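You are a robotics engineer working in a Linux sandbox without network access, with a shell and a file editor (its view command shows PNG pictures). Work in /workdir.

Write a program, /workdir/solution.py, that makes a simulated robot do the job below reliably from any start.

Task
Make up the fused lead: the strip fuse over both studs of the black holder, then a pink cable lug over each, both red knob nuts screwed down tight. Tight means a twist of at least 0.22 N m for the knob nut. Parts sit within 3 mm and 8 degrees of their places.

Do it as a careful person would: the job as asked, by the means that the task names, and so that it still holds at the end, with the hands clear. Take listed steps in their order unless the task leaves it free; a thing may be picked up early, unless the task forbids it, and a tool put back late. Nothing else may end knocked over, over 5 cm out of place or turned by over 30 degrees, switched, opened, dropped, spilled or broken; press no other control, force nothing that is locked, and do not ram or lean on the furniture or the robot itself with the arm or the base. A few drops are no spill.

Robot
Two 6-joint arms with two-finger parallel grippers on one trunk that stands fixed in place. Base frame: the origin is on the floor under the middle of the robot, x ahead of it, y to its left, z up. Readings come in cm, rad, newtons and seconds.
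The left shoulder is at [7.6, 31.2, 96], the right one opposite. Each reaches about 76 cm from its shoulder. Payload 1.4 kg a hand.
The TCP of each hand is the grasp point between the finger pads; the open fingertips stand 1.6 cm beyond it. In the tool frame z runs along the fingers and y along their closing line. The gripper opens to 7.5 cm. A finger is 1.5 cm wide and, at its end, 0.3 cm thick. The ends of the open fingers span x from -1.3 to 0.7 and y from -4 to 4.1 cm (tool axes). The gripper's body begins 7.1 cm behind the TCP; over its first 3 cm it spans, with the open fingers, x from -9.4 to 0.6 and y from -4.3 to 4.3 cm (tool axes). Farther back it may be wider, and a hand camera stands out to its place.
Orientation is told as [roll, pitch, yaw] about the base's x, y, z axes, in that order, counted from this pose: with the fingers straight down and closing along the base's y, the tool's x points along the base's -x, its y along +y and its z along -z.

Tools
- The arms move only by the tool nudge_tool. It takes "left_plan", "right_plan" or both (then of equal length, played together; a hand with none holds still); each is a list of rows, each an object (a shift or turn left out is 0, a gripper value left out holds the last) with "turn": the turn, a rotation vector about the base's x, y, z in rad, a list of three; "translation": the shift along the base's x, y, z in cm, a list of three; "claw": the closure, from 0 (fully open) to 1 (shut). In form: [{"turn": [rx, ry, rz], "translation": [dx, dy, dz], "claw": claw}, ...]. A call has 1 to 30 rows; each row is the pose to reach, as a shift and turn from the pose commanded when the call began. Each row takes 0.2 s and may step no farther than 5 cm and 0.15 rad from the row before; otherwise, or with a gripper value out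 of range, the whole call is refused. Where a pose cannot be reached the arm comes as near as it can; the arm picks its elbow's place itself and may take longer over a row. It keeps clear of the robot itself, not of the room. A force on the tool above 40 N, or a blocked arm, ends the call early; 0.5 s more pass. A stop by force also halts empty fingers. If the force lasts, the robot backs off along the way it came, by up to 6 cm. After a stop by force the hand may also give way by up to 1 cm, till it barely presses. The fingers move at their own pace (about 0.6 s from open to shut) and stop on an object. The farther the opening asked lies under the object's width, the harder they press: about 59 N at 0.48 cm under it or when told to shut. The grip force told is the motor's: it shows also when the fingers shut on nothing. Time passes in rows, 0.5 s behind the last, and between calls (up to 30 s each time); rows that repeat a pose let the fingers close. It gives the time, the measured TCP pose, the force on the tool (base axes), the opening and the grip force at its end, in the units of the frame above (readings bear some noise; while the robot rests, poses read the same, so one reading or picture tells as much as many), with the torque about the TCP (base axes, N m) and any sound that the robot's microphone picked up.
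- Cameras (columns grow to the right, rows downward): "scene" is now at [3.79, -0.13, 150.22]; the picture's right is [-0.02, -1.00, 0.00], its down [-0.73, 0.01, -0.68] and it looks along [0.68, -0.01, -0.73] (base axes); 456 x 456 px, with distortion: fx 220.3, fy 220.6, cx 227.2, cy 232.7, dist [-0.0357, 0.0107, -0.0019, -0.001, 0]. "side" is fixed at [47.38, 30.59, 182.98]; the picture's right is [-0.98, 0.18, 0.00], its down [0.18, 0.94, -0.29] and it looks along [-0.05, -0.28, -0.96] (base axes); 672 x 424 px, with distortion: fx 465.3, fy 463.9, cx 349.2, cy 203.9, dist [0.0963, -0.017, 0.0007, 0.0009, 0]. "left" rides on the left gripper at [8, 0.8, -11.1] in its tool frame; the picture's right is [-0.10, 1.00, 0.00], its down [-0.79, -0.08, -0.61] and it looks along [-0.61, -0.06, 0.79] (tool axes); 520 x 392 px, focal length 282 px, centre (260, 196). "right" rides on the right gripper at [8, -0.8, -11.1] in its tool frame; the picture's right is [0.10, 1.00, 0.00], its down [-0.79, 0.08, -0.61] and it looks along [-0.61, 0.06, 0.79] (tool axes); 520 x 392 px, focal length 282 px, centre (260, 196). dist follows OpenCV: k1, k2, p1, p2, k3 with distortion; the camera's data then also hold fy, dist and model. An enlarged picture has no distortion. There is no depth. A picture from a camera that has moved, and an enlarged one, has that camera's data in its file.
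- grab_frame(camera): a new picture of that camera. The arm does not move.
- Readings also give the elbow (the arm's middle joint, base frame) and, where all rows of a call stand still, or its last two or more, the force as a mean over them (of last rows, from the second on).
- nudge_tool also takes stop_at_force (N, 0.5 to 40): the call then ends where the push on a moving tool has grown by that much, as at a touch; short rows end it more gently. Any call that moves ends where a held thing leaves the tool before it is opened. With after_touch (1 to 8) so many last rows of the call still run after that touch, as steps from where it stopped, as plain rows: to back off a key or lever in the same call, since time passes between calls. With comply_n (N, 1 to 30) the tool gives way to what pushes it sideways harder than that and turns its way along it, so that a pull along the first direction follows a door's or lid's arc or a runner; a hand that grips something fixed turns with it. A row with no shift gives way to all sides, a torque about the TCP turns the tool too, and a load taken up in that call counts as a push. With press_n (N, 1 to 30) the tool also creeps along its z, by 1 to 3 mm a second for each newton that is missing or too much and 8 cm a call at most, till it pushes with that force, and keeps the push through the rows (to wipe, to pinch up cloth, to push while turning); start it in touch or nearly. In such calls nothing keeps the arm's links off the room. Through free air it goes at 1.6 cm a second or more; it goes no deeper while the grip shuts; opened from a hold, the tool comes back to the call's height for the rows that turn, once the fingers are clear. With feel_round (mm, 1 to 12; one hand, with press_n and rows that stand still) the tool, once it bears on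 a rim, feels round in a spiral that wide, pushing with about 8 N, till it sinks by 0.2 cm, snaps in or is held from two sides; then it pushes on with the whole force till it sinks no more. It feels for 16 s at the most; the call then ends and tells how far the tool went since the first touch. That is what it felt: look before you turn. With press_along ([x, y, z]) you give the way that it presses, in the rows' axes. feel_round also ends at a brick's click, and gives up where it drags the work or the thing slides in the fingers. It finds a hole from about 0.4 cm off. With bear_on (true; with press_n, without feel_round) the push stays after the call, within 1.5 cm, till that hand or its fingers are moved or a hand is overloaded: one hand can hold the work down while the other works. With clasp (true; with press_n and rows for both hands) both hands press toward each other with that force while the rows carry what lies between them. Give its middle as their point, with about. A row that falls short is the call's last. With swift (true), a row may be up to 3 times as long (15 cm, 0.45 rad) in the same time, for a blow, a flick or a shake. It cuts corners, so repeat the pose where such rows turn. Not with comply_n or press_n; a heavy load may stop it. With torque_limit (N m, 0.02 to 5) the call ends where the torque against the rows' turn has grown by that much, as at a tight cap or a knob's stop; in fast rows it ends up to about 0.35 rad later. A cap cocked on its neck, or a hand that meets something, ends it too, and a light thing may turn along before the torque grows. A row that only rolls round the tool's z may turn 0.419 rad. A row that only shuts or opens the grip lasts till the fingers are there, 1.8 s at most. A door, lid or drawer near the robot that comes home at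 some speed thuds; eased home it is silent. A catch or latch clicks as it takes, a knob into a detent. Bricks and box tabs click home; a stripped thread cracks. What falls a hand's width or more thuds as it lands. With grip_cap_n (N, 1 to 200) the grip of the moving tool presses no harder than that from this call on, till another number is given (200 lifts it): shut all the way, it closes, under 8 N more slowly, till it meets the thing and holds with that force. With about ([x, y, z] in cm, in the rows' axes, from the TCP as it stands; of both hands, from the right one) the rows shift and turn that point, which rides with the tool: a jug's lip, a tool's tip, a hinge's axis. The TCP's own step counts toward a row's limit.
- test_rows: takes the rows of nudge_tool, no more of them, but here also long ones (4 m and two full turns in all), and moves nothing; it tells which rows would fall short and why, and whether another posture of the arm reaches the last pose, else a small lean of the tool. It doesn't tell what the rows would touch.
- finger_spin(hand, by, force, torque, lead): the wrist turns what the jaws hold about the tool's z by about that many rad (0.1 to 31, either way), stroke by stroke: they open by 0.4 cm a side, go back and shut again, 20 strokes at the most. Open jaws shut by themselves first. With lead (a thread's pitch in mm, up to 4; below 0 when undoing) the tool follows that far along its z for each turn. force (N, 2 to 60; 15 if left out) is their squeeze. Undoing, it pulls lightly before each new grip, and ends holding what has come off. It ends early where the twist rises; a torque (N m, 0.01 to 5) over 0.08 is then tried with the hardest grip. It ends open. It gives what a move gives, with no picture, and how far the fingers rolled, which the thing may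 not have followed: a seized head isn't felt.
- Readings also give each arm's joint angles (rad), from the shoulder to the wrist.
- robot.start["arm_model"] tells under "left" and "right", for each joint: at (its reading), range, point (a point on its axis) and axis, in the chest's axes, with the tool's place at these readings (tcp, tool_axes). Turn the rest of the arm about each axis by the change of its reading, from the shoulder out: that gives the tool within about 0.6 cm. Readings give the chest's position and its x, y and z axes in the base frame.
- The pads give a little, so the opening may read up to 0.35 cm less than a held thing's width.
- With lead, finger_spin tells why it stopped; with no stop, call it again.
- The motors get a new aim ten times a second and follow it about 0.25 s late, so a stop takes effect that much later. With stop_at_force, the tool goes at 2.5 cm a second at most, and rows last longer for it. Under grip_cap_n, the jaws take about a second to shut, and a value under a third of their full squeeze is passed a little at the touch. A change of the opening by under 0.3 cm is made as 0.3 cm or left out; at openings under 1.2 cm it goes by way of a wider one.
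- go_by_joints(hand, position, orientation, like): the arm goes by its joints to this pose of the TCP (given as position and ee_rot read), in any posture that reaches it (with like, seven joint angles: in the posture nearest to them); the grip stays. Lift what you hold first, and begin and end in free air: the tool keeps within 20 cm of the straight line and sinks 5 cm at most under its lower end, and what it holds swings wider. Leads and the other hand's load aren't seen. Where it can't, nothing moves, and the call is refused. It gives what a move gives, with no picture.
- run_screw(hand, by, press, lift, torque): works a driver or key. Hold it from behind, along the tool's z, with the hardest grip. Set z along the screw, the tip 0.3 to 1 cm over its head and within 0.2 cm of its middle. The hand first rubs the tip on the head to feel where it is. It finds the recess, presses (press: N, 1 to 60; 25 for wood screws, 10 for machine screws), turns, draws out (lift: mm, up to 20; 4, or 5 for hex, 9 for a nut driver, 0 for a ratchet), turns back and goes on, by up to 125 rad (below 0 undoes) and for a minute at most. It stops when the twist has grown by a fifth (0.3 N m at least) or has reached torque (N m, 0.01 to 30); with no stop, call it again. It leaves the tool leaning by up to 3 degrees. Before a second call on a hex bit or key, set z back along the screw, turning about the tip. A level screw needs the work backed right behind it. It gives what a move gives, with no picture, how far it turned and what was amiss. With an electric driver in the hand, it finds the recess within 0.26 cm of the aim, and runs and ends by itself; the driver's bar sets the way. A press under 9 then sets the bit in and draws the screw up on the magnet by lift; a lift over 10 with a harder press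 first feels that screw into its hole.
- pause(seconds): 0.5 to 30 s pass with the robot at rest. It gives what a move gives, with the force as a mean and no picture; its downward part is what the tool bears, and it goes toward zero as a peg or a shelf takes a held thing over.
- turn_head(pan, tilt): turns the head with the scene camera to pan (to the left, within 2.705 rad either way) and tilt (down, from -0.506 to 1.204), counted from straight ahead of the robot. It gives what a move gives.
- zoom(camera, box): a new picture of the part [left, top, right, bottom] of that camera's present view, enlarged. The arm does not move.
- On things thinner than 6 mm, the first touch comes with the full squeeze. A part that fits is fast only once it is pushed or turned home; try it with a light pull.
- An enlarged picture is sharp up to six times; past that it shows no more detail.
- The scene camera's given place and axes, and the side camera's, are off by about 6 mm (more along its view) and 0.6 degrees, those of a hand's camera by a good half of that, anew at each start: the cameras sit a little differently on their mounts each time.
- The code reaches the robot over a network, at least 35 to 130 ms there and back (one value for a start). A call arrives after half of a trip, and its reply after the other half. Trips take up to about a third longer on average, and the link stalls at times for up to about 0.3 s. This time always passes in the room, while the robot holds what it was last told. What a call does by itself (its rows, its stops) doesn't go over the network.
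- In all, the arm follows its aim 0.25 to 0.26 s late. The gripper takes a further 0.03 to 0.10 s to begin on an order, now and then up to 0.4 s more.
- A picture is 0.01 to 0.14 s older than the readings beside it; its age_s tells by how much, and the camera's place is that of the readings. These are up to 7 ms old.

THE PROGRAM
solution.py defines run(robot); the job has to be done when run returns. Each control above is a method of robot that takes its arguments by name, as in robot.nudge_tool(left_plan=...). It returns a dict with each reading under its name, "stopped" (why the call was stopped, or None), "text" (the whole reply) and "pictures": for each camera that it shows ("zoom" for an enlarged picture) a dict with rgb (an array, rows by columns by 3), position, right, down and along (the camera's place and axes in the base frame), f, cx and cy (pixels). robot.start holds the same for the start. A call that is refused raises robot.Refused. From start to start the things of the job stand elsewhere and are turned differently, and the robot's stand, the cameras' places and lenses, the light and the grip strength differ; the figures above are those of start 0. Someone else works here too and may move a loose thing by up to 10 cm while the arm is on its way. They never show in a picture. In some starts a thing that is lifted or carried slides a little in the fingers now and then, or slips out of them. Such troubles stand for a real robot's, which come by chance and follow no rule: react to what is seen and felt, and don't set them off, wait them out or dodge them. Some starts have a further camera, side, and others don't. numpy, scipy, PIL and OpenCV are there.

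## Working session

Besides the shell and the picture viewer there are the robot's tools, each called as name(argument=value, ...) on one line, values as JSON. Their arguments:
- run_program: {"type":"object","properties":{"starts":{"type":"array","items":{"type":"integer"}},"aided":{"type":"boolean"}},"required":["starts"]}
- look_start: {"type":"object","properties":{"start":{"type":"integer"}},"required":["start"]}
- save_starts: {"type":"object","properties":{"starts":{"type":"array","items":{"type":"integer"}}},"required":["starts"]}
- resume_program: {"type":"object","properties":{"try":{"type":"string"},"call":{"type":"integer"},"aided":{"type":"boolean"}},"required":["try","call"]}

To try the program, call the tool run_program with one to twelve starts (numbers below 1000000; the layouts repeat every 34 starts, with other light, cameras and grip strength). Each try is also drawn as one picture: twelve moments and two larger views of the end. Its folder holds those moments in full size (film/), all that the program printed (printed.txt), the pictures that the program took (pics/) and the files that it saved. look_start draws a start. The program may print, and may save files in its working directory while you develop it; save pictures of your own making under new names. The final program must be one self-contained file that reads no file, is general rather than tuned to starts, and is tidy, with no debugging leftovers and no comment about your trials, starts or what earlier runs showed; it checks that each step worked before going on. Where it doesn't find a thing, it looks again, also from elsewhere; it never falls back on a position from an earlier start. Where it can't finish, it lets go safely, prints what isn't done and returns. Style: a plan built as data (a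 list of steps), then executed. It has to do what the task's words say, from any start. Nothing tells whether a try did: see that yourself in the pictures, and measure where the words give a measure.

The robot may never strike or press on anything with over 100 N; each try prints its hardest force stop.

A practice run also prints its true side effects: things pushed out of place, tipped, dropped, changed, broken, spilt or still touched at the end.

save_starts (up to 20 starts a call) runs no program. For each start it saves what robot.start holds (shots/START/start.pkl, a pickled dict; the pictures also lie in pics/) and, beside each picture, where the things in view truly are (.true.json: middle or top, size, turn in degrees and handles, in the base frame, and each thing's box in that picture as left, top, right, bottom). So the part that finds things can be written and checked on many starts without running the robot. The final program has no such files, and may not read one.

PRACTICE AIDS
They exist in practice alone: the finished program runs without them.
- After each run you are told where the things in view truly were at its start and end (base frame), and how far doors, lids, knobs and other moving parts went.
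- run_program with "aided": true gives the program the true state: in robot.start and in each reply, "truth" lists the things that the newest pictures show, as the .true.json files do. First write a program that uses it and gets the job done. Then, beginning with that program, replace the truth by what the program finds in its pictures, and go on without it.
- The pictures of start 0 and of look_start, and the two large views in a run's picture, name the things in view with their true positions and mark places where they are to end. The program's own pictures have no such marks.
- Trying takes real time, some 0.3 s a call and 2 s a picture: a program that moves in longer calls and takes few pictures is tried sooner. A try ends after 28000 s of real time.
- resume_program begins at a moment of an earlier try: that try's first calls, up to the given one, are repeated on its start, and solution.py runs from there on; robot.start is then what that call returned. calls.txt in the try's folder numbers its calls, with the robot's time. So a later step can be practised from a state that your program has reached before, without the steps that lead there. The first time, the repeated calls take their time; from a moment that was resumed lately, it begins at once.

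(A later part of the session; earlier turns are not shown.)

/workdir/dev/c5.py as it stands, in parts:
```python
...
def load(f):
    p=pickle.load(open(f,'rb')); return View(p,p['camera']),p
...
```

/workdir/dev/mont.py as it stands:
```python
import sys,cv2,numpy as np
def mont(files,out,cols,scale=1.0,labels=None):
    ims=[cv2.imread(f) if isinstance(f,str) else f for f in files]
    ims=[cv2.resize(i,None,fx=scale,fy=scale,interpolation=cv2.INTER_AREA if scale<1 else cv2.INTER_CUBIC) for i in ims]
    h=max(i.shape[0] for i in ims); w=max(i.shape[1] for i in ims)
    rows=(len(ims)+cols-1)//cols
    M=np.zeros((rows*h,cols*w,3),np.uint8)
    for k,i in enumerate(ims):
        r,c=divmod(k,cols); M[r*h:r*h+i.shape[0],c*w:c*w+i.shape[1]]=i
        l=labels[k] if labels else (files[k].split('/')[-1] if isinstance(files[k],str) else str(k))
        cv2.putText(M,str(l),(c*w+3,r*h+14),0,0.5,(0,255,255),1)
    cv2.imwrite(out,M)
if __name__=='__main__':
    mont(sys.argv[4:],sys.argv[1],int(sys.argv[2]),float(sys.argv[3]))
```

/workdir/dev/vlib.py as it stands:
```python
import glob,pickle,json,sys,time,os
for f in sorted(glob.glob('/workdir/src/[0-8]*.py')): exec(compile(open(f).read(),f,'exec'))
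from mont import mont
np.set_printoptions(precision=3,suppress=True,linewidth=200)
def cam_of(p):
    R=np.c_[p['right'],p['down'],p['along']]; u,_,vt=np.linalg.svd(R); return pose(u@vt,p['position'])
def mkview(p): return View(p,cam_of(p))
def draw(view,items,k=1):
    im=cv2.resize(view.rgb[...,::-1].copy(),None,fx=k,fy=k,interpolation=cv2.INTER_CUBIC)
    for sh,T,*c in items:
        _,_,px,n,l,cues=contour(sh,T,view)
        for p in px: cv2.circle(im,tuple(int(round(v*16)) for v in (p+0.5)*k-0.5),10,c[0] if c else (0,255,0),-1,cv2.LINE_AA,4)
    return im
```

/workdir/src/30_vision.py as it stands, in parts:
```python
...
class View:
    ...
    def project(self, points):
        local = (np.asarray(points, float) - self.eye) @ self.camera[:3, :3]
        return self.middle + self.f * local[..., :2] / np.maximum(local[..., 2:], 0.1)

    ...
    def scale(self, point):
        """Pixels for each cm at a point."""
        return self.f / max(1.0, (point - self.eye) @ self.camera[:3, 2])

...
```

run_program(starts=[68,69,70,71,73,74,78,80,82,84,100,101], aided=true)

```text
start 68: the program ran to its end; ended at 9 s after 12 calls; force stops 0; side effects: none; picture: runs/020_start68/film.png
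truly, at the start (base frame, cm): strip fuse middle [54.5, -22.0, 80.9], turned -90.0 degrees; crimped ring lug middle [38.1, -7.9, 80.0], turned -91.0 degrees; crimped ring lug middle [49.1, 17.7, 80.0], turned 128.0 degrees; knob nut middle [59.8, 31.5, 79.2], turned 141.0 degrees; knob nut middle [39.0, 9.7, 80.6], turned 112.0 degrees; short power cable middle [37.9, -19.0, 79.9]; fused lead pallet middle [47.0, -3.0, 79.1], turned -90.0 degrees; strip fuse holder middle [52.5, -3.0, 81.3], turned -90.0 degrees; short power cable middle [42.3, 26.4, 79.9]
truly, at the end (base frame, cm): strip fuse middle [54.5, -22.0, 80.9], turned -90.0 degrees; crimped ring lug middle [38.1, -7.9, 80.0], turned -91.0 degrees; crimped ring lug middle [49.1, 17.7, 80.0], turned 128.0 degrees; knob nut middle [59.8, 31.5, 79.2], turned 141.0 degrees; knob nut middle [39.0, 9.7, 80.6], turned 112.0 degrees

start 69: the program ran to its end; ended at 10 s after 12 calls; force stops 0; side effects: none; picture: runs/020_start69/film.png
truly, at the start (base frame, cm): strip fuse middle [44.5, -27.0, 80.9], turned -90.0 degrees; crimped ring lug middle [39.4, 12.6, 80.0], turned 71.0 degrees; crimped ring lug middle [47.2, 6.0, 80.0], turned -128.0 degrees; knob nut middle [22.6, -8.5, 79.3], turned 94.0 degrees; knob nut middle [51.5, 18.9, 79.3], turned -93.0 degrees; fused lead pallet middle [37.0, -8.0, 79.1], turned -90.0 degrees; short power cable middle [38.1, 1.2, 79.9]; strip fuse holder middle [42.5, -8.0, 81.3], turned -90.0 degrees; short power cable middle [43.1, 23.0, 79.8]; screwdriver bit middle [59.5, 27.9, 80.2], turned to -0.0 degrees (shut 0.0, open 360.0); power board middle [64.9, 47.5, 82.0], turned -87.0 degrees; torque ring middle [60.0, 23.8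, 80.2], turned to -0.0 degrees (shut -60.0, open 60.0)
truly, at the end (base frame, cm): strip fuse middle [44.5, -27.0, 80.9], turned -90.0 degrees; crimped ring lug middle [39.4, 12.6, 80.0], turned 71.0 degrees; crimped ring lug middle [47.2, 6.0, 80.0], turned -128.0 degrees; knob nut middle [22.6, -8.5, 79.3], turned 94.0 degrees; knob nut middle [51.5, 18.9, 79.3], turned -93.0 degrees
truly, parts that move: screwdriver bit turns from 0 (shut) to 360 (open) degrees: -0 at the start, -0 to -0 on the way, -0 at the end; torque ring turns from -60 (shut) to 60 (open) degrees: -0 at the start, -0 to -0 on the way, -0 at the end

start 70: the program ran to its end; ended at 9 s after 12 calls; force stops 0; side effects: none; picture: runs/020_start70/film.png
truly, at the start (base frame, cm): strip fuse middle [54.5, -22.0, 80.9], turned -90.0 degrees; crimped ring lug middle [39.4, 15.1, 80.0], turned 35.0 degrees; crimped ring lug middle [38.7, -12.2, 80.2], turned 144.0 degrees; knob nut middle [49.9, 11.4, 80.6], turned 149.0 degrees; knob nut middle [61.5, -11.5, 79.3], turned -91.0 degrees; short power cable middle [29.8, -5.8, 79.2]; fused lead pallet middle [47.0, -3.0, 79.1], turned -90.0 degrees; strip fuse holder middle [52.5, -3.0, 81.3], turned -90.0 degrees; short power cable middle [48.5, 21.4, 79.9]
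truly, at the end (base frame, cm): strip fuse middle [54.5, -22.0, 80.9], turned -90.0 degrees; crimped ring lug middle [39.4, 15.1, 80.0], turned 35.0 degrees; crimped ring lug middle [38.7, -12.2, 80.2], turned 144.0 degrees; knob nut middle [49.9, 11.4, 80.6], turned 149.0 degrees; knob nut middle [61.5, -11.5, 79.3], turned -91.0 degrees

start 71: the program ran to its end; ended at 10 s after 12 calls; force stops 0; side effects: none; picture: runs/020_start71/film.png
truly, at the start (base frame, cm): strip fuse middle [54.5, -22.0, 80.9], turned -90.0 degrees; crimped ring lug middle [45.7, 15.4, 80.0], turned -17.0 degrees; crimped ring lug middle [43.9, -20.8, 80.0], turned 104.0 degrees; knob nut middle [55.1, -13.8, 80.6], turned -170.0 degrees; knob nut middle [32.5, 3.5, 79.3], turned 88.0 degrees; short power cable middle [41.1, -10.2, 79.9]; fused lead pallet middle [47.0, -3.0, 79.1], turned -90.0 degrees; strip fuse holder middle [52.5, -3.0, 81.3], turned -90.0 degrees; short power cable middle [56.2, 12.2, 79.9]
truly, at the end (base frame, cm): strip fuse middle [54.5, -22.0, 80.9], turned -90.0 degrees; crimped ring lug middle [45.7, 15.4, 80.0], turned -17.0 degrees; crimped ring lug middle [43.9, -20.8, 80.0], turned 104.0 degrees; knob nut middle [55.1, -13.8, 80.6], turned -170.0 degrees; knob nut middle [32.5, 3.5, 79.3], turned 88.0 degrees

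start 73: the program ran to its end; ended at 10 s after 12 calls; force stops 0; side effects: none; picture: runs/020_start73/film.png
truly, at the start (base frame, cm): strip fuse middle [44.5, -27.0, 80.9], turned -90.0 degrees; crimped ring lug middle [22.9, -13.7, 79.6], turned -65.0 degrees; crimped ring lug middle [35.1, -7.3, 80.0], turned 89.0 degrees; knob nut middle [38.0, 11.1, 80.6], turned 46.0 degrees; knob nut middle [30.7, -0.1, 80.6], turned -122.0 degrees; short power cable middle [27.7, -23.7, 79.8]; short power cable middle [35.2, 3.7, 79.9]; fused lead pallet middle [37.0, -8.0, 79.1], turned -90.0 degrees; strip fuse holder middle [42.5, -8.0, 81.3], turned -90.0 degrees; direction switch middle [61.1, 14.1, 82.6], slid to 0.0 (shut 0.0, open 0.9); electric screwdriver middle [61.5, 13.8, 80.2], turned -83.0 degrees; torque ring middle [60.0, 23.8, 80.2], turned to -0.0 degrees (shut -60.0, open 60.0); screwdriver trigger middle [63.1, 18.7, 80.2], turned to -0.0 degrees (shut 0.0, open 6.0); screwdriver cord middle [68.6, -26.8, 78.5]; screwdriver bit middle [59.5, 27.9, 80.2], turned to -0.0 degrees (shut 0.0, open 360.0)
truly, at the end (base frame, cm): strip fuse middle [44.5, -27.0, 80.9], turned -90.0 degrees; crimped ring lug middle [22.9, -13.7, 79.6], turned -65.0 degrees; crimped ring lug middle [35.1, -7.3, 80.0], turned 89.0 degrees; knob nut middle [38.0, 11.1, 80.6], turned 46.0 degrees; knob nut middle [30.7, -0.1, 80.6], turned -122.0 degrees; short power cable middle [27.7, -23.7, 79.8]
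truly, parts that move: direction switch slides from 0 (shut) to 9 (open) mm: 0 at the start, 0 to 0 on the way, 0 at the end; torque ring turns from -60 (shut) to 60 (open) degrees: -0 at the start, -0 to -0 on the way, -0 at the end; screwdriver trigger turns from 0 (shut) to 6 (open) degrees: -0 at the start, -0 to -0 on the way, -0 at the end; screwdriver bit turns from 0 (shut) to 360 (open) degrees: -0 at the start, -0 to -0 on the way, -0 at the end

start 74: the program ran to its end; ended at 11 s after 12 calls; force stops 0; side effects: none; picture: runs/020_start74/film.png
truly, at the start (base frame, cm): strip fuse middle [39.5, -27.0, 80.9], turned -90.0 degrees; crimped ring lug middle [20.1, -12.7, 80.0], turned 4.0 degrees; crimped ring lug middle [44.0, 2.0, 80.0], turned 112.0 degrees; knob nut middle [34.0, 4.7, 80.6], turned -132.0 degrees; knob nut middle [41.0, 19.3, 80.6], turned 150.0 degrees; short power cable middle [30.9, -13.0, 81.1]; strip fuse holder middle [37.5, -8.0, 81.3], turned -90.0 degrees; fused lead pallet middle [32.0, -8.0, 79.1], turned -90.0 degrees; short power cable middle [39.8, 12.2, 79.9]; direction switch middle [56.1, 14.1, 82.6], slid to 0.0 (shut 0.0, open 0.9); electric screwdriver middle [56.5, 13.8, 80.2], turned -83.0 degrees; torque ring middle [55.0, 23.8, 80.2], turned to -0.0 degrees (shut -60.0, open 60.0); screwdriver trigger middle [58.1, 18.7, 80.2], turned to -0.0 degrees (shut 0.0, open 6.0); screwdriver bit middle [54.5, 27.9, 80.2], turned to -0.0 degrees (shut 0.0, open 360.0); screwdriver cord middle [63.6, -26.8, 78.5]; air screwdriver bit middle [60.5, 25.1, 78.8], turned to -0.0 degrees (shut 0.0, open 360.0)
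truly, at the end (base frame, cm): strip fuse middle [39.5, -27.0, 80.9], turned -90.0 degrees; crimped ring lug middle [20.1, -12.7, 80.0], turned 4.0 degrees; crimped ring lug middle [44.0, 2.0, 80.0], turned 112.0 degrees; knob nut middle [34.0, 4.7, 80.6], turned -132.0 degrees; knob nut middle [41.0, 19.3, 80.6], turned 150.0 degrees
truly, parts that move: direction switch slides from 0 (shut) to 9 (open) mm: 0 at the start, 0 to 0 on the way, 0 at the end; torque ring turns from -60 (shut) to 60 (open) degrees: -0 at the start, -0 to -0 on the way, -0 at the end; screwdriver trigger turns from 0 (shut) to 6 (open) degrees: -0 at the start, -0 to -0 on the way, -0 at the end; screwdriver bit turns from 0 (shut) to 360 (open) degrees: -0 at the start, -0 to -0 on the way, -0 at the end; air screwdriver bit turns from 0 (shut) to 360 (open) degrees: -0 at the start, -0 to -0 on the way, -0 at the end

start 78: the program ran to its end; ended at 9 s after 12 calls; force stops 0; side effects: none; picture: runs/020_start78/film.png
truly, at the start (base frame, cm): strip fuse middle [39.5, -22.0, 80.9], turned -90.0 degrees; crimped ring lug middle [27.7, -4.4, 80.1], turned -2.0 degrees; crimped ring lug middle [42.9, 10.0, 80.0], turned 113.0 degrees; knob nut middle [17.5, -10.8, 79.3], turned 95.0 degrees; knob nut middle [29.7, 11.9, 80.6], turned 153.0 degrees; fused lead pallet middle [32.0, -3.0, 79.1], turned -90.0 degrees; strip fuse holder middle [37.5, -3.0, 81.3], turned -90.0 degrees; short power cable middle [38.5, 20.1, 79.9]; short power cable middle [32.7, -10.8, 79.9]; direction switch middle [56.1, 19.1, 82.6], slid to 0.0 (shut 0.0, open 0.9); electric screwdriver middle [56.5, 18.8, 80.2], turned -83.0 degrees; screwdriver cord middle [63.6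, -21.8, 78.5]; torque ring middle [55.0, 28.8, 80.2], turned to -0.0 degrees (shut -60.0, open 60.0); screwdriver trigger middle [58.1, 23.7, 80.2], turned to -0.0 degrees (shut 0.0, open 6.0); screwdriver bit middle [54.5, 32.9, 80.2], turned to -0.0 degrees (shut 0.0, open 360.0)
truly, at the end (base frame, cm): strip fuse middle [39.5, -22.0, 80.9], turned -90.0 degrees; crimped ring lug middle [27.7, -4.4, 80.1], turned -2.0 degrees; crimped ring lug middle [42.9, 10.0, 80.0], turned 113.0 degrees; knob nut middle [17.5, -10.8, 79.3], turned 95.0 degrees; knob nut middle [29.7, 11.9, 80.6], turned 153.0 degrees
truly, parts that move: direction switch slides from 0 (shut) to 9 (open) mm: 0 at the start, 0 to 0 on the way, 0 at the end; torque ring turns from -60 (shut) to 60 (open) degrees: -0 at the start, -0 to -0 on the way, -0 at the end; screwdriver trigger turns from 0 (shut) to 6 (open) degrees: -0 at the start, -0 to -0 on the way, -0 at the end; screwdriver bit turns from 0 (shut) to 360 (open) degrees: -0 at the start, -0 to -0 on the way, -0 at the end

start 80: the program ran to its end; ended at 10 s after 12 calls; force stops 0; side effects: none; picture: runs/020_start80/film.png
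truly, at the start (base frame, cm): strip fuse middle [39.5, -27.0, 80.9], turned -90.0 degrees; crimped ring lug middle [25.7, 0.4, 80.7], turned -11.0 degrees; crimped ring lug middle [33.3, -30.0, 80.0], turned -39.0 degrees; knob nut middle [41.3, 14.0, 80.6], turned 93.0 degrees; knob nut middle [30.4, -8.1, 80.6], turned -71.0 degrees; short power cable middle [36.3, 1.3, 80.5]; fused lead pallet middle [32.0, -8.0, 79.1], turned -90.0 degrees; strip fuse holder middle [37.5, -8.0, 81.3], turned -90.0 degrees; short power cable middle [41.9, -36.9, 79.9]; direction switch middle [56.1, 14.1, 82.6], slid to 0.0 (shut 0.0, open 0.9); electric screwdriver middle [56.5, 13.8, 80.2], turned -83.0 degrees; screwdriver cord middle [63.6, -26.8, 78.5]; torque ring middle [55.0, 23.8, 80.2], turned to -0.0 degrees (shut -60.0, open 60.0); screwdriver trigger middle [58.1, 18.7, 80.2], turned to -0.0 degrees (shut 0.0, open 6.0); screwdriver bit middle [54.5, 27.9, 80.2], turned to -0.0 degrees (shut 0.0, open 360.0)
truly, at the end (base frame, cm): strip fuse middle [39.5, -27.0, 80.9], turned -90.0 degrees; crimped ring lug middle [25.7, 0.4, 80.7], turned -11.0 degrees; crimped ring lug middle [33.3, -30.0, 80.0], turned -39.0 degrees; knob nut middle [41.3, 14.0, 80.6], turned 93.0 degrees; knob nut middle [30.4, -8.1, 80.6], turned -71.0 degrees; short power cable middle [41.9, -36.9, 79.9]
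truly, parts that move: direction switch slides from 0 (shut) to 9 (open) mm: 0 at the start, 0 to 0 on the way, 0 at the end; torque ring turns from -60 (shut) to 60 (open) degrees: -0 at the start, -0 to -0 on the way, -0 at the end; screwdriver trigger turns from 0 (shut) to 6 (open) degrees: -0 at the start, -0 to -0 on the way, -0 at the end; screwdriver bit turns from 0 (shut) to 360 (open) degrees: -0 at the start, -0 to -0 on the way, -0 at the end

start 82: the program ran to its end; ended at 10 s after 12 calls; force stops 0; side effects: none; picture: runs/020_start82/film.png
truly, at the start (base frame, cm): strip fuse middle [39.5, -22.0, 80.9], turned -90.0 degrees; crimped ring lug middle [47.9, 22.7, 78.7], turned -90.0 degrees; crimped ring lug middle [20.4, -6.2, 80.0], turned 92.0 degrees; knob nut middle [30.7, -17.3, 80.6], turned -20.0 degrees; knob nut middle [29.5, 16.1, 80.6], turned -106.0 degrees; short power cable middle [19.9, 4.8, 79.9]; strip fuse holder middle [37.5, -3.0, 81.3], turned -90.0 degrees; fused lead pallet middle [32.0, -3.0, 79.1], turned -90.0 degrees; short power cable middle [48.0, 11.7, 78.5]; direction switch middle [56.1, 19.1, 82.6], slid to 0.0 (shut 0.0, open 0.9); electric screwdriver middle [56.5, 18.8, 80.2], turned -83.0 degrees; torque ring middle [55.0, 28.8, 80.2], turned to -0.0 degrees (shut -60.0, open 60.0); screwdriver cord middle [63.6, -21.8, 78.5]; screwdriver trigger middle [58.1, 23.7, 80.2], turned to -0.0 degrees (shut 0.0, open 6.0); screwdriver bit middle [54.5, 32.9, 80.2], turned to -0.0 degrees (shut 0.0, open 360.0)
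truly, at the end (base frame, cm): strip fuse middle [39.5, -22.0, 80.9], turned -90.0 degrees; crimped ring lug middle [47.9, 22.7, 78.7], turned -90.0 degrees; crimped ring lug middle [20.4, -6.2, 80.0], turned 92.0 degrees; knob nut middle [30.7, -17.3, 80.6], turned -20.0 degrees; knob nut middle [29.5, 16.1, 80.6], turned -106.0 degrees
truly, parts that move: direction switch slides from 0 (shut) to 9 (open) mm: 0 at the start, 0 to 0 on the way, 0 at the end; torque ring turns from -60 (shut) to 60 (open) degrees: -0 at the start, -0 to -0 on the way, -0 at the end; screwdriver trigger turns from 0 (shut) to 6 (open) degrees: -0 at the start, -0 to -0 on the way, -0 at the end; screwdriver bit turns from 0 (shut) to 360 (open) degrees: -0 at the start, -0 to -0 on the way, -0 at the end

start 84: the program ran to its end; ended at 10 s after 12 calls; force stops 0; side effects: none; picture: runs/020_start84/film.png
truly, at the start (base frame, cm): strip fuse middle [54.5, -17.0, 80.9], turned -90.0 degrees; crimped ring lug middle [48.7, 25.8, 80.0], turned -124.0 degrees; crimped ring lug middle [34.8, 2.8, 80.0], turned -22.0 degrees; knob nut middle [41.0, 5.5, 80.6], turned 23.0 degrees; knob nut middle [32.9, 10.1, 79.2], turned 30.0 degrees; short power cable middle [42.6, 16.6, 79.9]; short power cable middle [45.1, -0.9, 80.9]; fused lead pallet middle [47.0, 2.0, 79.1], turned -90.0 degrees; strip fuse holder middle [52.5, 2.0, 81.3], turned -90.0 degrees
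truly, at the end (base frame, cm): strip fuse middle [54.5, -17.0, 80.9], turned -90.0 degrees; crimped ring lug middle [48.7, 25.8, 80.0], turned -124.0 degrees; crimped ring lug middle [34.8, 2.8, 80.0], turned -22.0 degrees; knob nut middle [41.0, 5.5, 80.6], turned 23.0 degrees; knob nut middle [32.9, 10.1, 79.2], turned 30.0 degrees

start 100: the program ran to its end; ended at 10 s after 12 calls; force stops 0; side effects: none; picture: runs/020_start100/film.png
truly, at the start (base frame, cm): strip fuse middle [44.5, -22.0, 80.9], turned -90.0 degrees; crimped ring lug middle [41.2, 12.1, 80.0], turned 37.0 degrees; crimped ring lug middle [30.8, -8.4, 80.0], turned 78.0 degrees; knob nut middle [49.5, 28.4, 79.2], turned 8.0 degrees; knob nut middle [40.2, 31.9, 79.2], turned -111.0 degrees; short power cable middle [33.1, 2.3, 79.9]; fused lead pallet middle [37.0, -3.0, 79.1], turned -90.0 degrees; strip fuse holder middle [42.5, -3.0, 81.3], turned -90.0 degrees; short power cable middle [50.0, 18.8, 79.8]; screwdriver bit middle [59.5, 32.9, 80.2], turned to -0.0 degrees (shut 0.0, open 360.0)
truly, at the end (base frame, cm): strip fuse middle [44.5, -22.0, 80.9], turned -90.0 degrees; crimped ring lug middle [41.2, 12.1, 80.0], turned 37.0 degrees; crimped ring lug middle [30.8, -8.4, 80.0], turned 78.0 degrees; knob nut middle [49.5, 28.4, 79.2], turned 8.0 degrees; knob nut middle [40.2, 31.9, 79.2], turned -111.0 degrees
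truly, parts that move: screwdriver bit turns from 0 (shut) to 360 (open) degrees: -0 at the start, -0 to -0 on the way, -0 at the end

start 101: the program ran to its end; ended at 10 s after 12 calls; force stops 0; side effects: none; picture: runs/020_start101/film.png
truly, at the start (base frame, cm): strip fuse middle [39.5, -22.0, 80.9], turned -90.0 degrees; crimped ring lug middle [30.0, 23.5, 80.0], turned -68.0 degrees; crimped ring lug middle [47.5, -7.9, 78.6], turned -108.0 degrees; knob nut middle [29.0, -15.8, 80.6], turned 100.0 degrees; knob nut middle [35.7, 8.1, 80.6], turned 46.0 degrees; short power cable middle [33.0, 13.0, 80.2]; fused lead pallet middle [32.0, -3.0, 79.1], turned -90.0 degrees; strip fuse holder middle [37.5, -3.0, 81.3], turned -90.0 degrees; direction switch middle [56.1, 19.1, 82.6], slid to 0.0 (shut 0.0, open 0.9); electric screwdriver middle [56.5, 18.8, 80.2], turned -83.0 degrees; short power cable middle [44.3, -18.4, 79.8]; torque ring middle [55.0, 28.8, 80.2], turned to -0.0 degrees (shut -60.0, open 60.0); screwdriver bit middle [54.5, 32.9, 80.2], turned to -0.0 degrees (shut 0.0, open 360.0)
truly, at the end (base frame, cm): strip fuse middle [39.5, -22.0, 80.9], turned -90.0 degrees; crimped ring lug middle [30.0, 23.5, 80.0], turned -68.0 degrees; crimped ring lug middle [47.5, -7.9, 78.6], turned -108.0 degrees; knob nut middle [29.0, -15.8, 80.6], turned 100.0 degrees; knob nut middle [35.7, 8.1, 80.6], turned 46.0 degrees
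truly, parts that move: direction switch slides from 0 (shut) to 9 (open) mm: 0 at the start, 0 to 0 on the way, 0 at the end; torque ring turns from -60 (shut) to 60 (open) degrees: -0 at the start, -0 to -0 on the way, -0 at the end; screwdriver bit turns from 0 (shut) to 360 (open) degrees: -0 at the start, -0 to -0 on the way, -0 at the end
```

```bash
cd /workdir
cat > /tmp/a.py <<'EOF'
import sys; sys.path.insert(0,'/workdir/dev')
from vlib import *
ims=[];lab=[]
for d in sorted(glob.glob('/workdir/runs/020_start*'),key=lambda s:int(s.split('start')[1])):
    D=pickle.load(open(d+'/survey.pkl','rb'))
    ims.append(np.hstack([h['rgb'][...,::-1] for h in D['halves']])); lab.append(d.split('start')[1])
    print(lab[-1],D['full']['position'],D['full']['f'],D['halves'][0]['f'])
mont(ims[:6],'/tmp/m.png',2,1,lab[:6]); mont(ims[6:],'/tmp/m2.png',2,1,lab[6:])
EOF
python3 /tmp/a.py
```

```text
68 [  1.98   0.01 148.1 ] 242.3 596.7
69 [  1.98   0.01 148.09] 216.5 595.4
70 [  1.99  -0.   148.1 ] 190.8 593.7
71 [  1.97   0.   148.09] 183.7 597.0
73 [  1.98   0.01 148.1 ] 186.1 595.9
74 [  1.97  -0.01 148.09] 237.3 594.2
78 [  1.99   0.   148.1 ] 239.4 596.1
80 [  1.99  -0.01 148.1 ] 219.3 595.6
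82 [  1.97   0.01 148.09] 239.0 595.0
84 [  1.99   0.01 148.1 ] 234.3 596.7
100 [  1.98  -0.01 148.1 ] 181.1 593.0
101 [  1.97   0.02 148.09] 211.0 594.8
```

View /tmp/m.png

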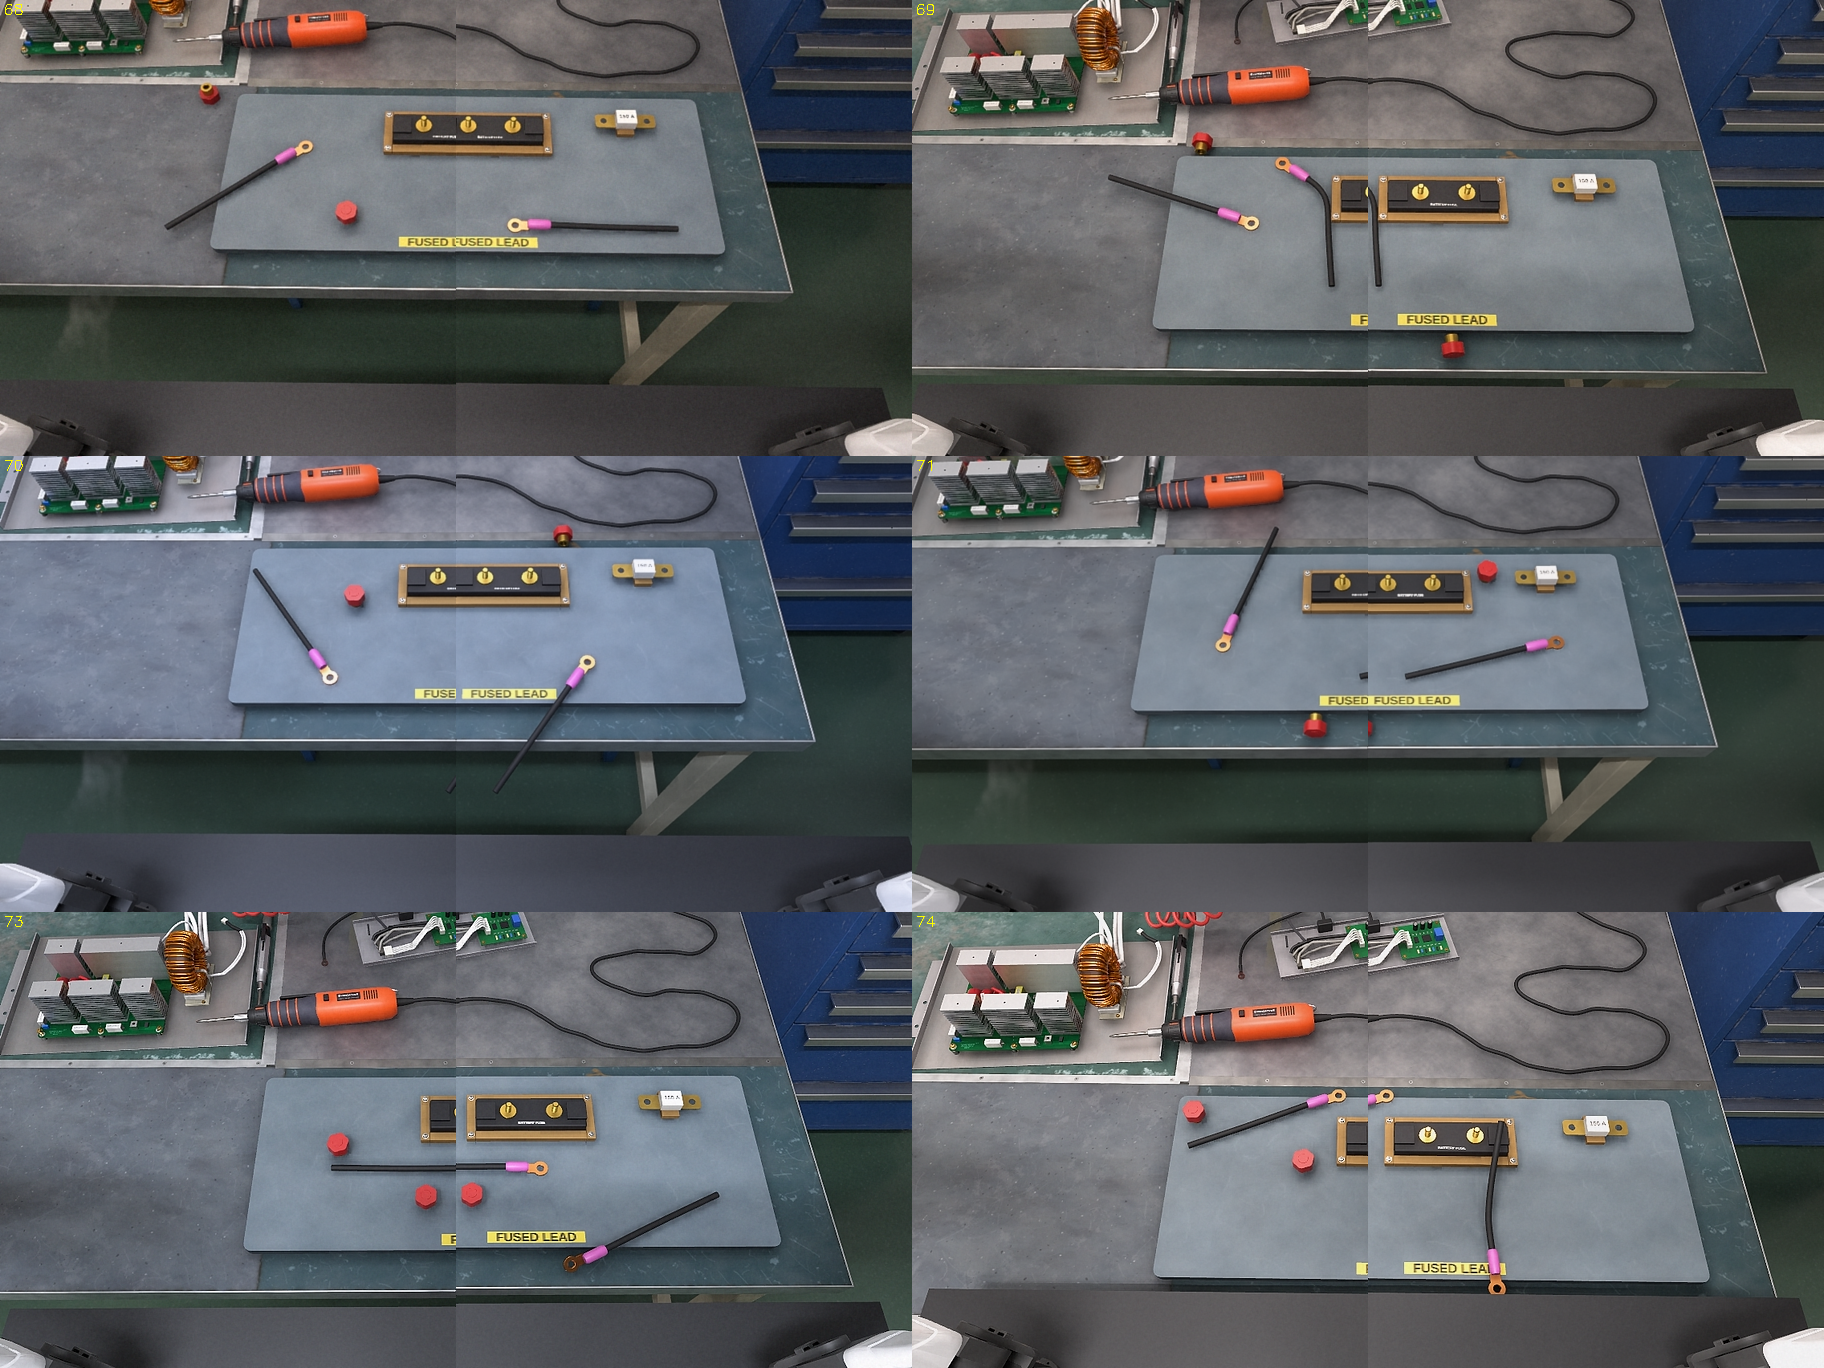

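View /tmp/m2.png

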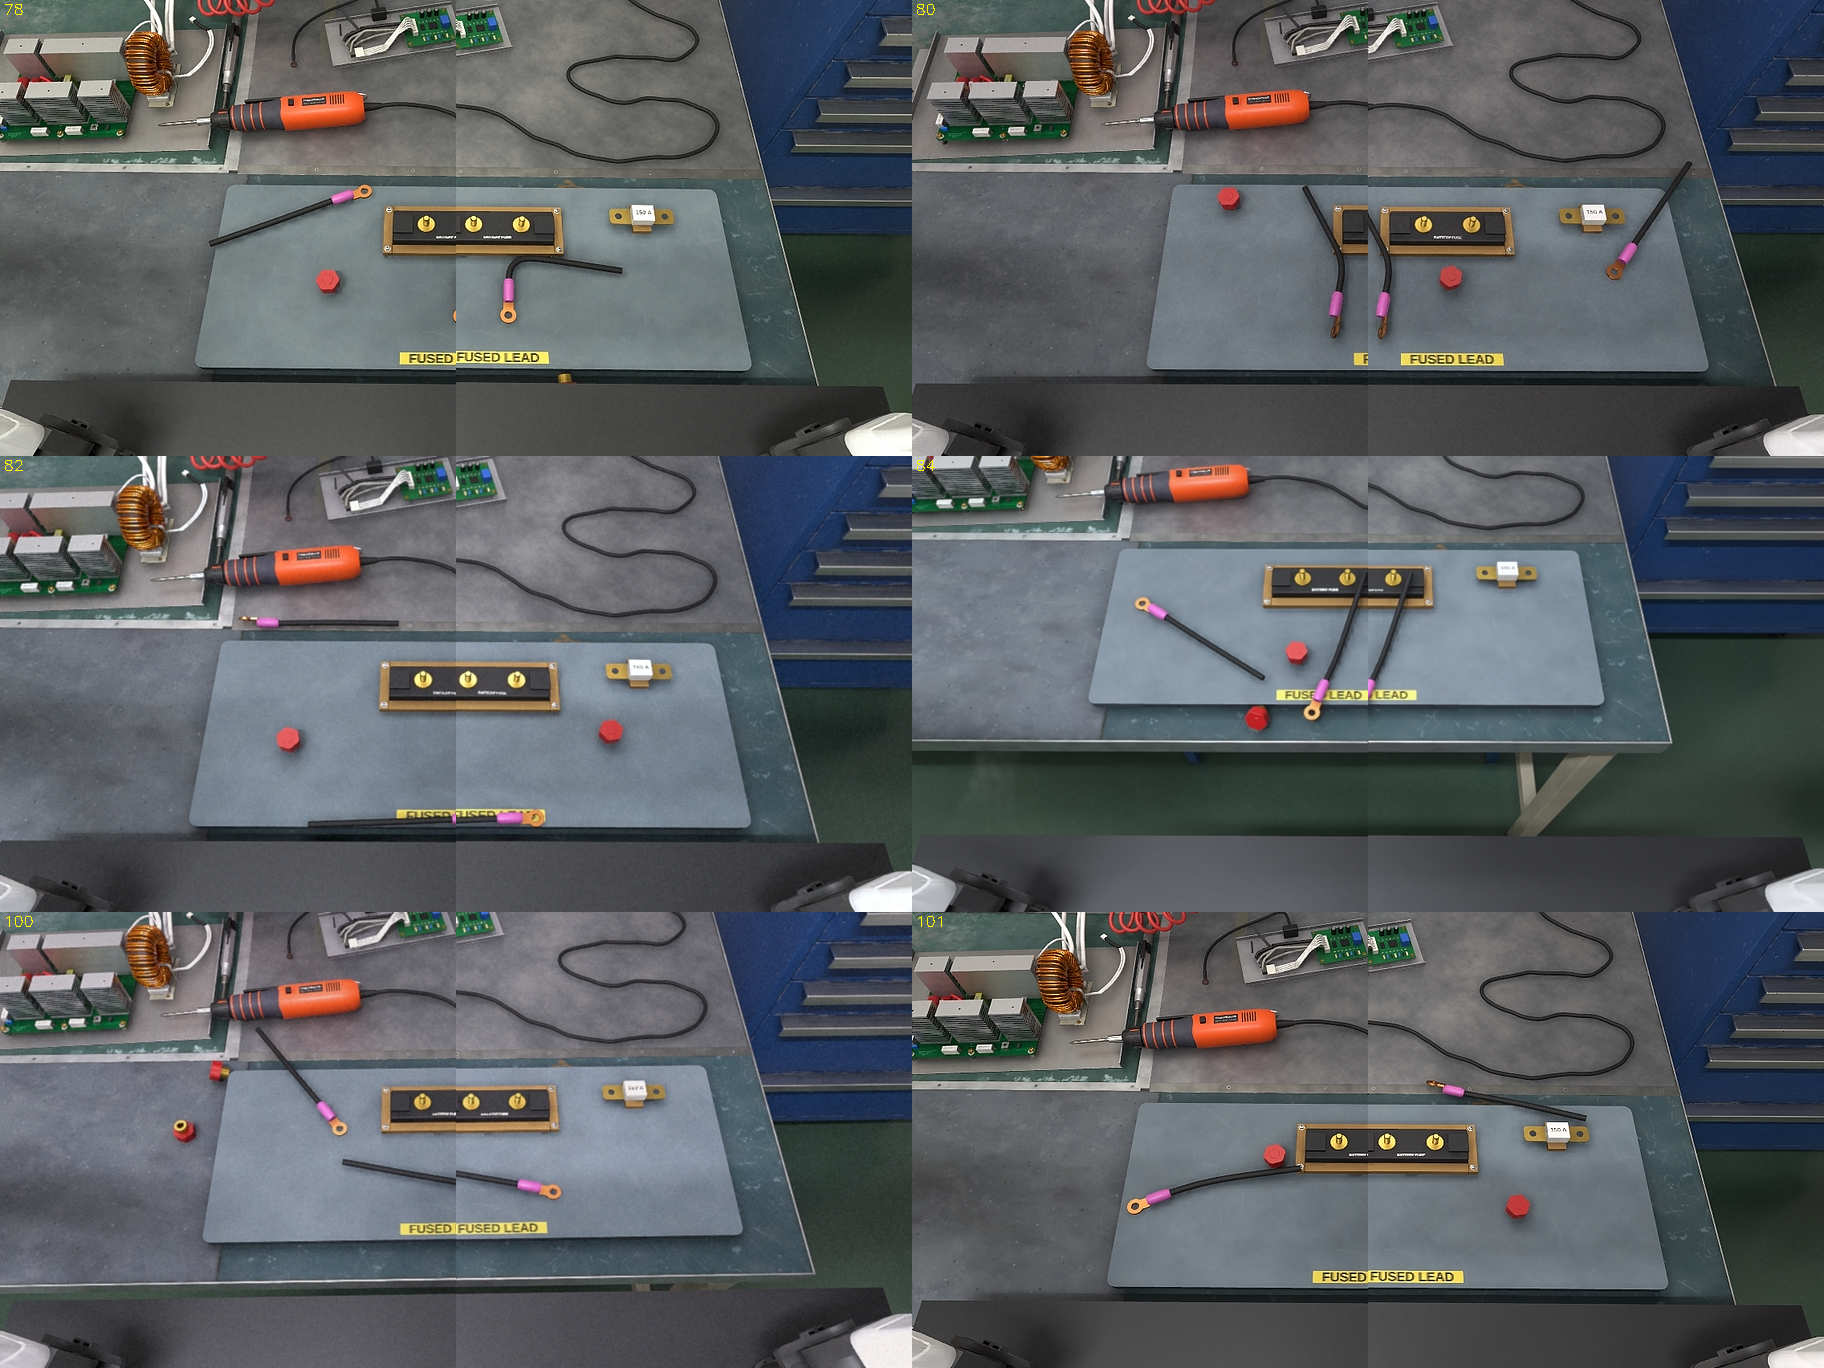

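```bash
cd /workdir && cat > /tmp/a.py <<'EOF'
import sys; sys.path.insert(0,'/workdir/dev')
from vlib import *
ims=[];lab=[]
for d in sorted(glob.glob('/workdir/runs/020_start*'),key=lambda s:int(s.split('start')[1])):
    D=pickle.load(open(d+'/survey.pkl','rb'))
    for t,p in D['zooms']:
        if t['tilt']>5:
            v=mkview(p); c=v.project(np.array(t['centre'])).astype(int).clip(70,386)
            ims.append(p['rgb'][c[1]-70:c[1]+70,c[0]-70:c[0]+70,::-1].copy()); lab.append(d.split('start')[1]+f" y{t['yaw']:.0f} t{t['tilt']}")
mont(ims,'/tmp/m.png',5,2,lab)
EOF
python3 /tmp/a.py
```

```text
(no output)
```

View /tmp/m.png

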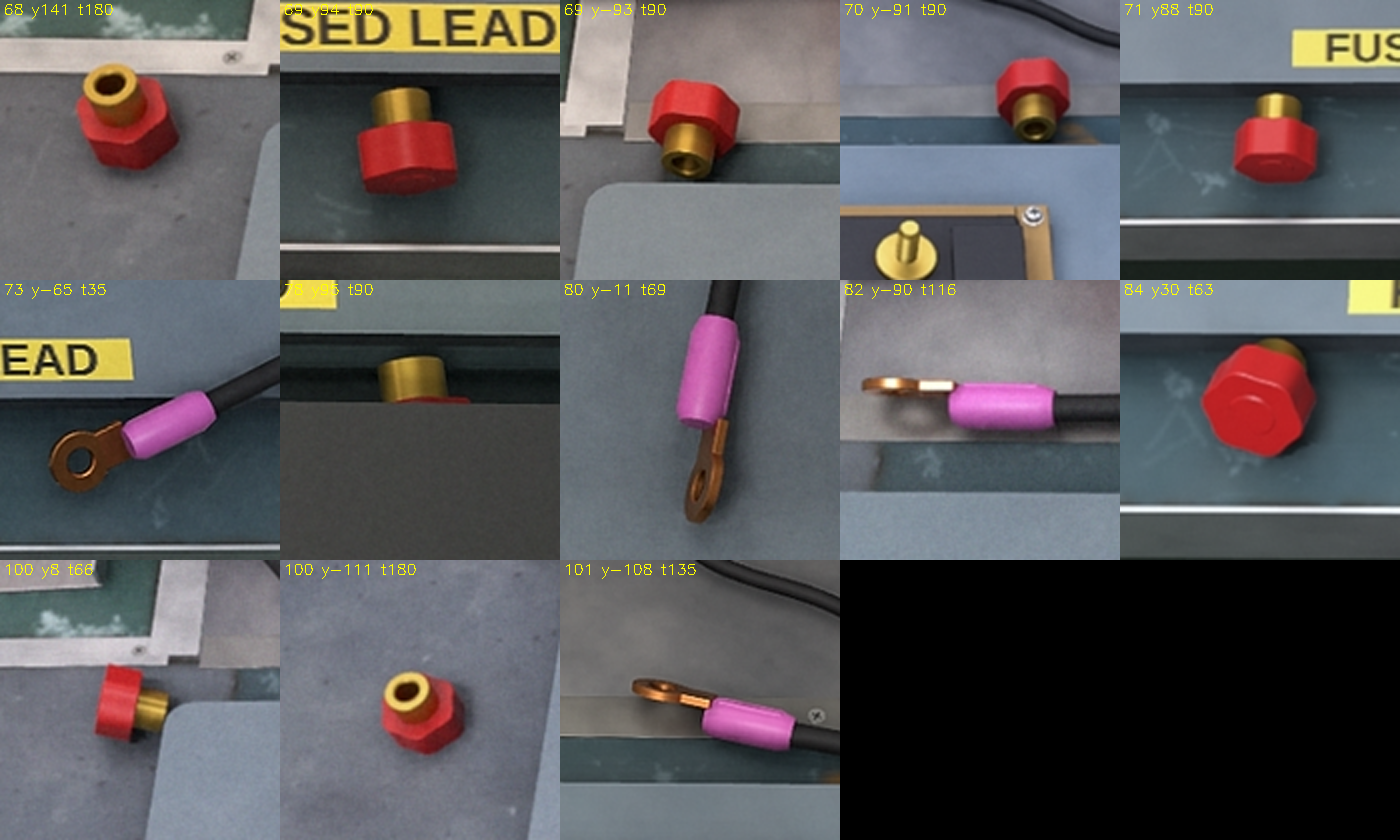

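```bash
cd /workdir && cat > /tmp/a.py <<'EOF'
import sys; sys.path.insert(0,'/workdir/dev')
from vlib import *
from collections import defaultdict
S=defaultdict(list)
def hsv(rgb): return cv2.cvtColor(cv2.GaussianBlur(rgb.astype(np.float32)/255,(0,0),.8),cv2.COLOR_RGB2HSV)
for d in sorted(glob.glob('/workdir/runs/020_start*'),key=lambda s:int(s.split('start')[1])):
    D=pickle.load(open(d+'/survey.pkl','rb'))
    for t,p in D['zooms']:
        h=hsv(p['rgb']); H=(h[...,0]+120)%360-120; s=h[...,1]; v=h[...,2]; med=np.median(v)
        def add(n,m): 
            if m.sum()>20: S[n].append([*np.percentile(H[m],[10,50,90]),*np.percentile(s[m],[10,50,90]),*np.percentile(v[m]/med,[10,50,90])])
        vw=mkview(p); c=vw.project(np.array(t['centre'])); yy,xx=np.mgrid[:456,:456]; near=np.hypot(xx-c[0],yy-c[1])<vw.scale(np.array(t['centre']))*3.3
        er=lambda m:cv2.erode(m.astype(np.uint8),np.ones((3,3)))>0
        if t['name']=='knob nut': add('red',er(near&(abs(H)<15)&(s>.35))); add('bush',er(near&(H>20)&(H<70)&(s>.35)&(t['tilt']>50)))
        if t['name']=='crimped ring lug': add('pink',er(near&(H>-80)&(H<-25)&(s>.25))); add('ring',er(near&(H>5)&(H<45)&(s>.25))); add('cable',er(near&(v<.5*med)))
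        if t['name']=='strip fuse': add('white',er(near&(s<.2)&(v>1.25*med))); add('tab',er(near&(H>5)&(H<70)&(s>.25))); add('pallet',near&(abs(v/med-1)<.1)&(s<.3))
for n,a in S.items(): a=np.array(a); print(n,len(a),'\n min',a.min(0).round(2),'\n max',a.max(0).round(2))
EOF
python3 /tmp/a.py; ls runs/01[1-9]*/d0*pkl | wc -l; ls runs/019_start58 | head -50
```

```text
white 12 
 min [-110.01  -36.66   11.54    0.      0.01    0.02    1.27    1.63    1.64] 
 max [225.61 229.95 233.08   0.06   0.07   0.17   1.62   2.35   2.37]
tab 12 
 min [30.55 38.   39.18  0.42  0.49  0.53  0.7   1.04  1.23] 
 max [34.35 43.28 44.08  0.53  0.61  0.65  1.07  1.34  1.62]
pallet 12 
 min [ 46.51 187.25 191.74   0.07   0.09   0.1    0.91   0.99   1.05] 
 max [213.83 215.4  223.63   0.15   0.26   0.27   0.97   1.05   1.09]
pink 24 
 min [-64.23 -62.61 -60.48   0.36   0.44   0.49   0.81   1.47   1.53] 
 max [-41.19 -40.28 -38.75   0.48   0.53   0.55   1.78   2.23   2.36]
ring 24 
 min [16.88 22.81 24.97  0.3   0.33  0.35  0.55  0.75  1.09] 
 max [36.37 39.37 42.26  0.62  0.71  0.74  1.47  2.15  2.17]
cable 18 
 min [-114.74 -104.9   -24.57    0.02    0.04    0.08    0.15    0.29    0.38] 
 max [221.55 230.09 237.11   0.23   0.3    0.39   0.37   0.45   0.48]
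red 24 
 min [-6.58 -5.34 -4.9   0.5   0.51  0.64  0.52  1.08  1.19] 
 max [2.07 3.13 5.33 0.71 0.81 0.87 1.37 2.04 2.27]
bush 9 
 min [23.68 36.99 39.64  0.45  0.55  0.68  0.23  0.69  1.14] 
 max [41.12 45.37 54.57  0.65  0.73  0.9   1.01  2.12  2.87]
228
calls.txt
ckpt_nut.pkl
d001_fingers.jpg
d001_fingers.pkl
d002_holder.jpg
d002_holder.pkl
d003_fuse.jpg
d003_fuse.pkl
d004_fuse.jpg
d004_fuse.pkl
d005_fuse_held.jpg
d005_fuse_held.pkl
d006_holder.jpg
d006_holder.pkl
d007_fuse.jpg
d007_fuse.pkl
d008_holder.jpg
d008_holder.pkl
d009_fuse.jpg
d009_fuse.pkl
d010_fuse_down.jpg
d010_fuse_down.pkl
d011_lug.jpg
d011_lug.pkl
d012_lug.jpg
d012_lug.pkl
d013_lug_held.jpg
d013_lug_held.pkl
d014_holder.jpg
d014_holder.pkl
d015_lug.jpg
d015_lug.pkl
d016_holder.jpg
d016_holder.pkl
d017_lug.jpg
d017_lug.pkl
d018_holder.jpg
d018_holder.pkl
d019_lug.jpg
d019_lug.pkl
d020_holder.jpg
d020_holder.pkl
d021_lug.jpg
d021_lug.pkl
d022_lug_down.jpg
d022_lug_down.pkl
d023_after.jpg
d023_after.pkl
d024_fingers.jpg
d024_fingers.pkl
```

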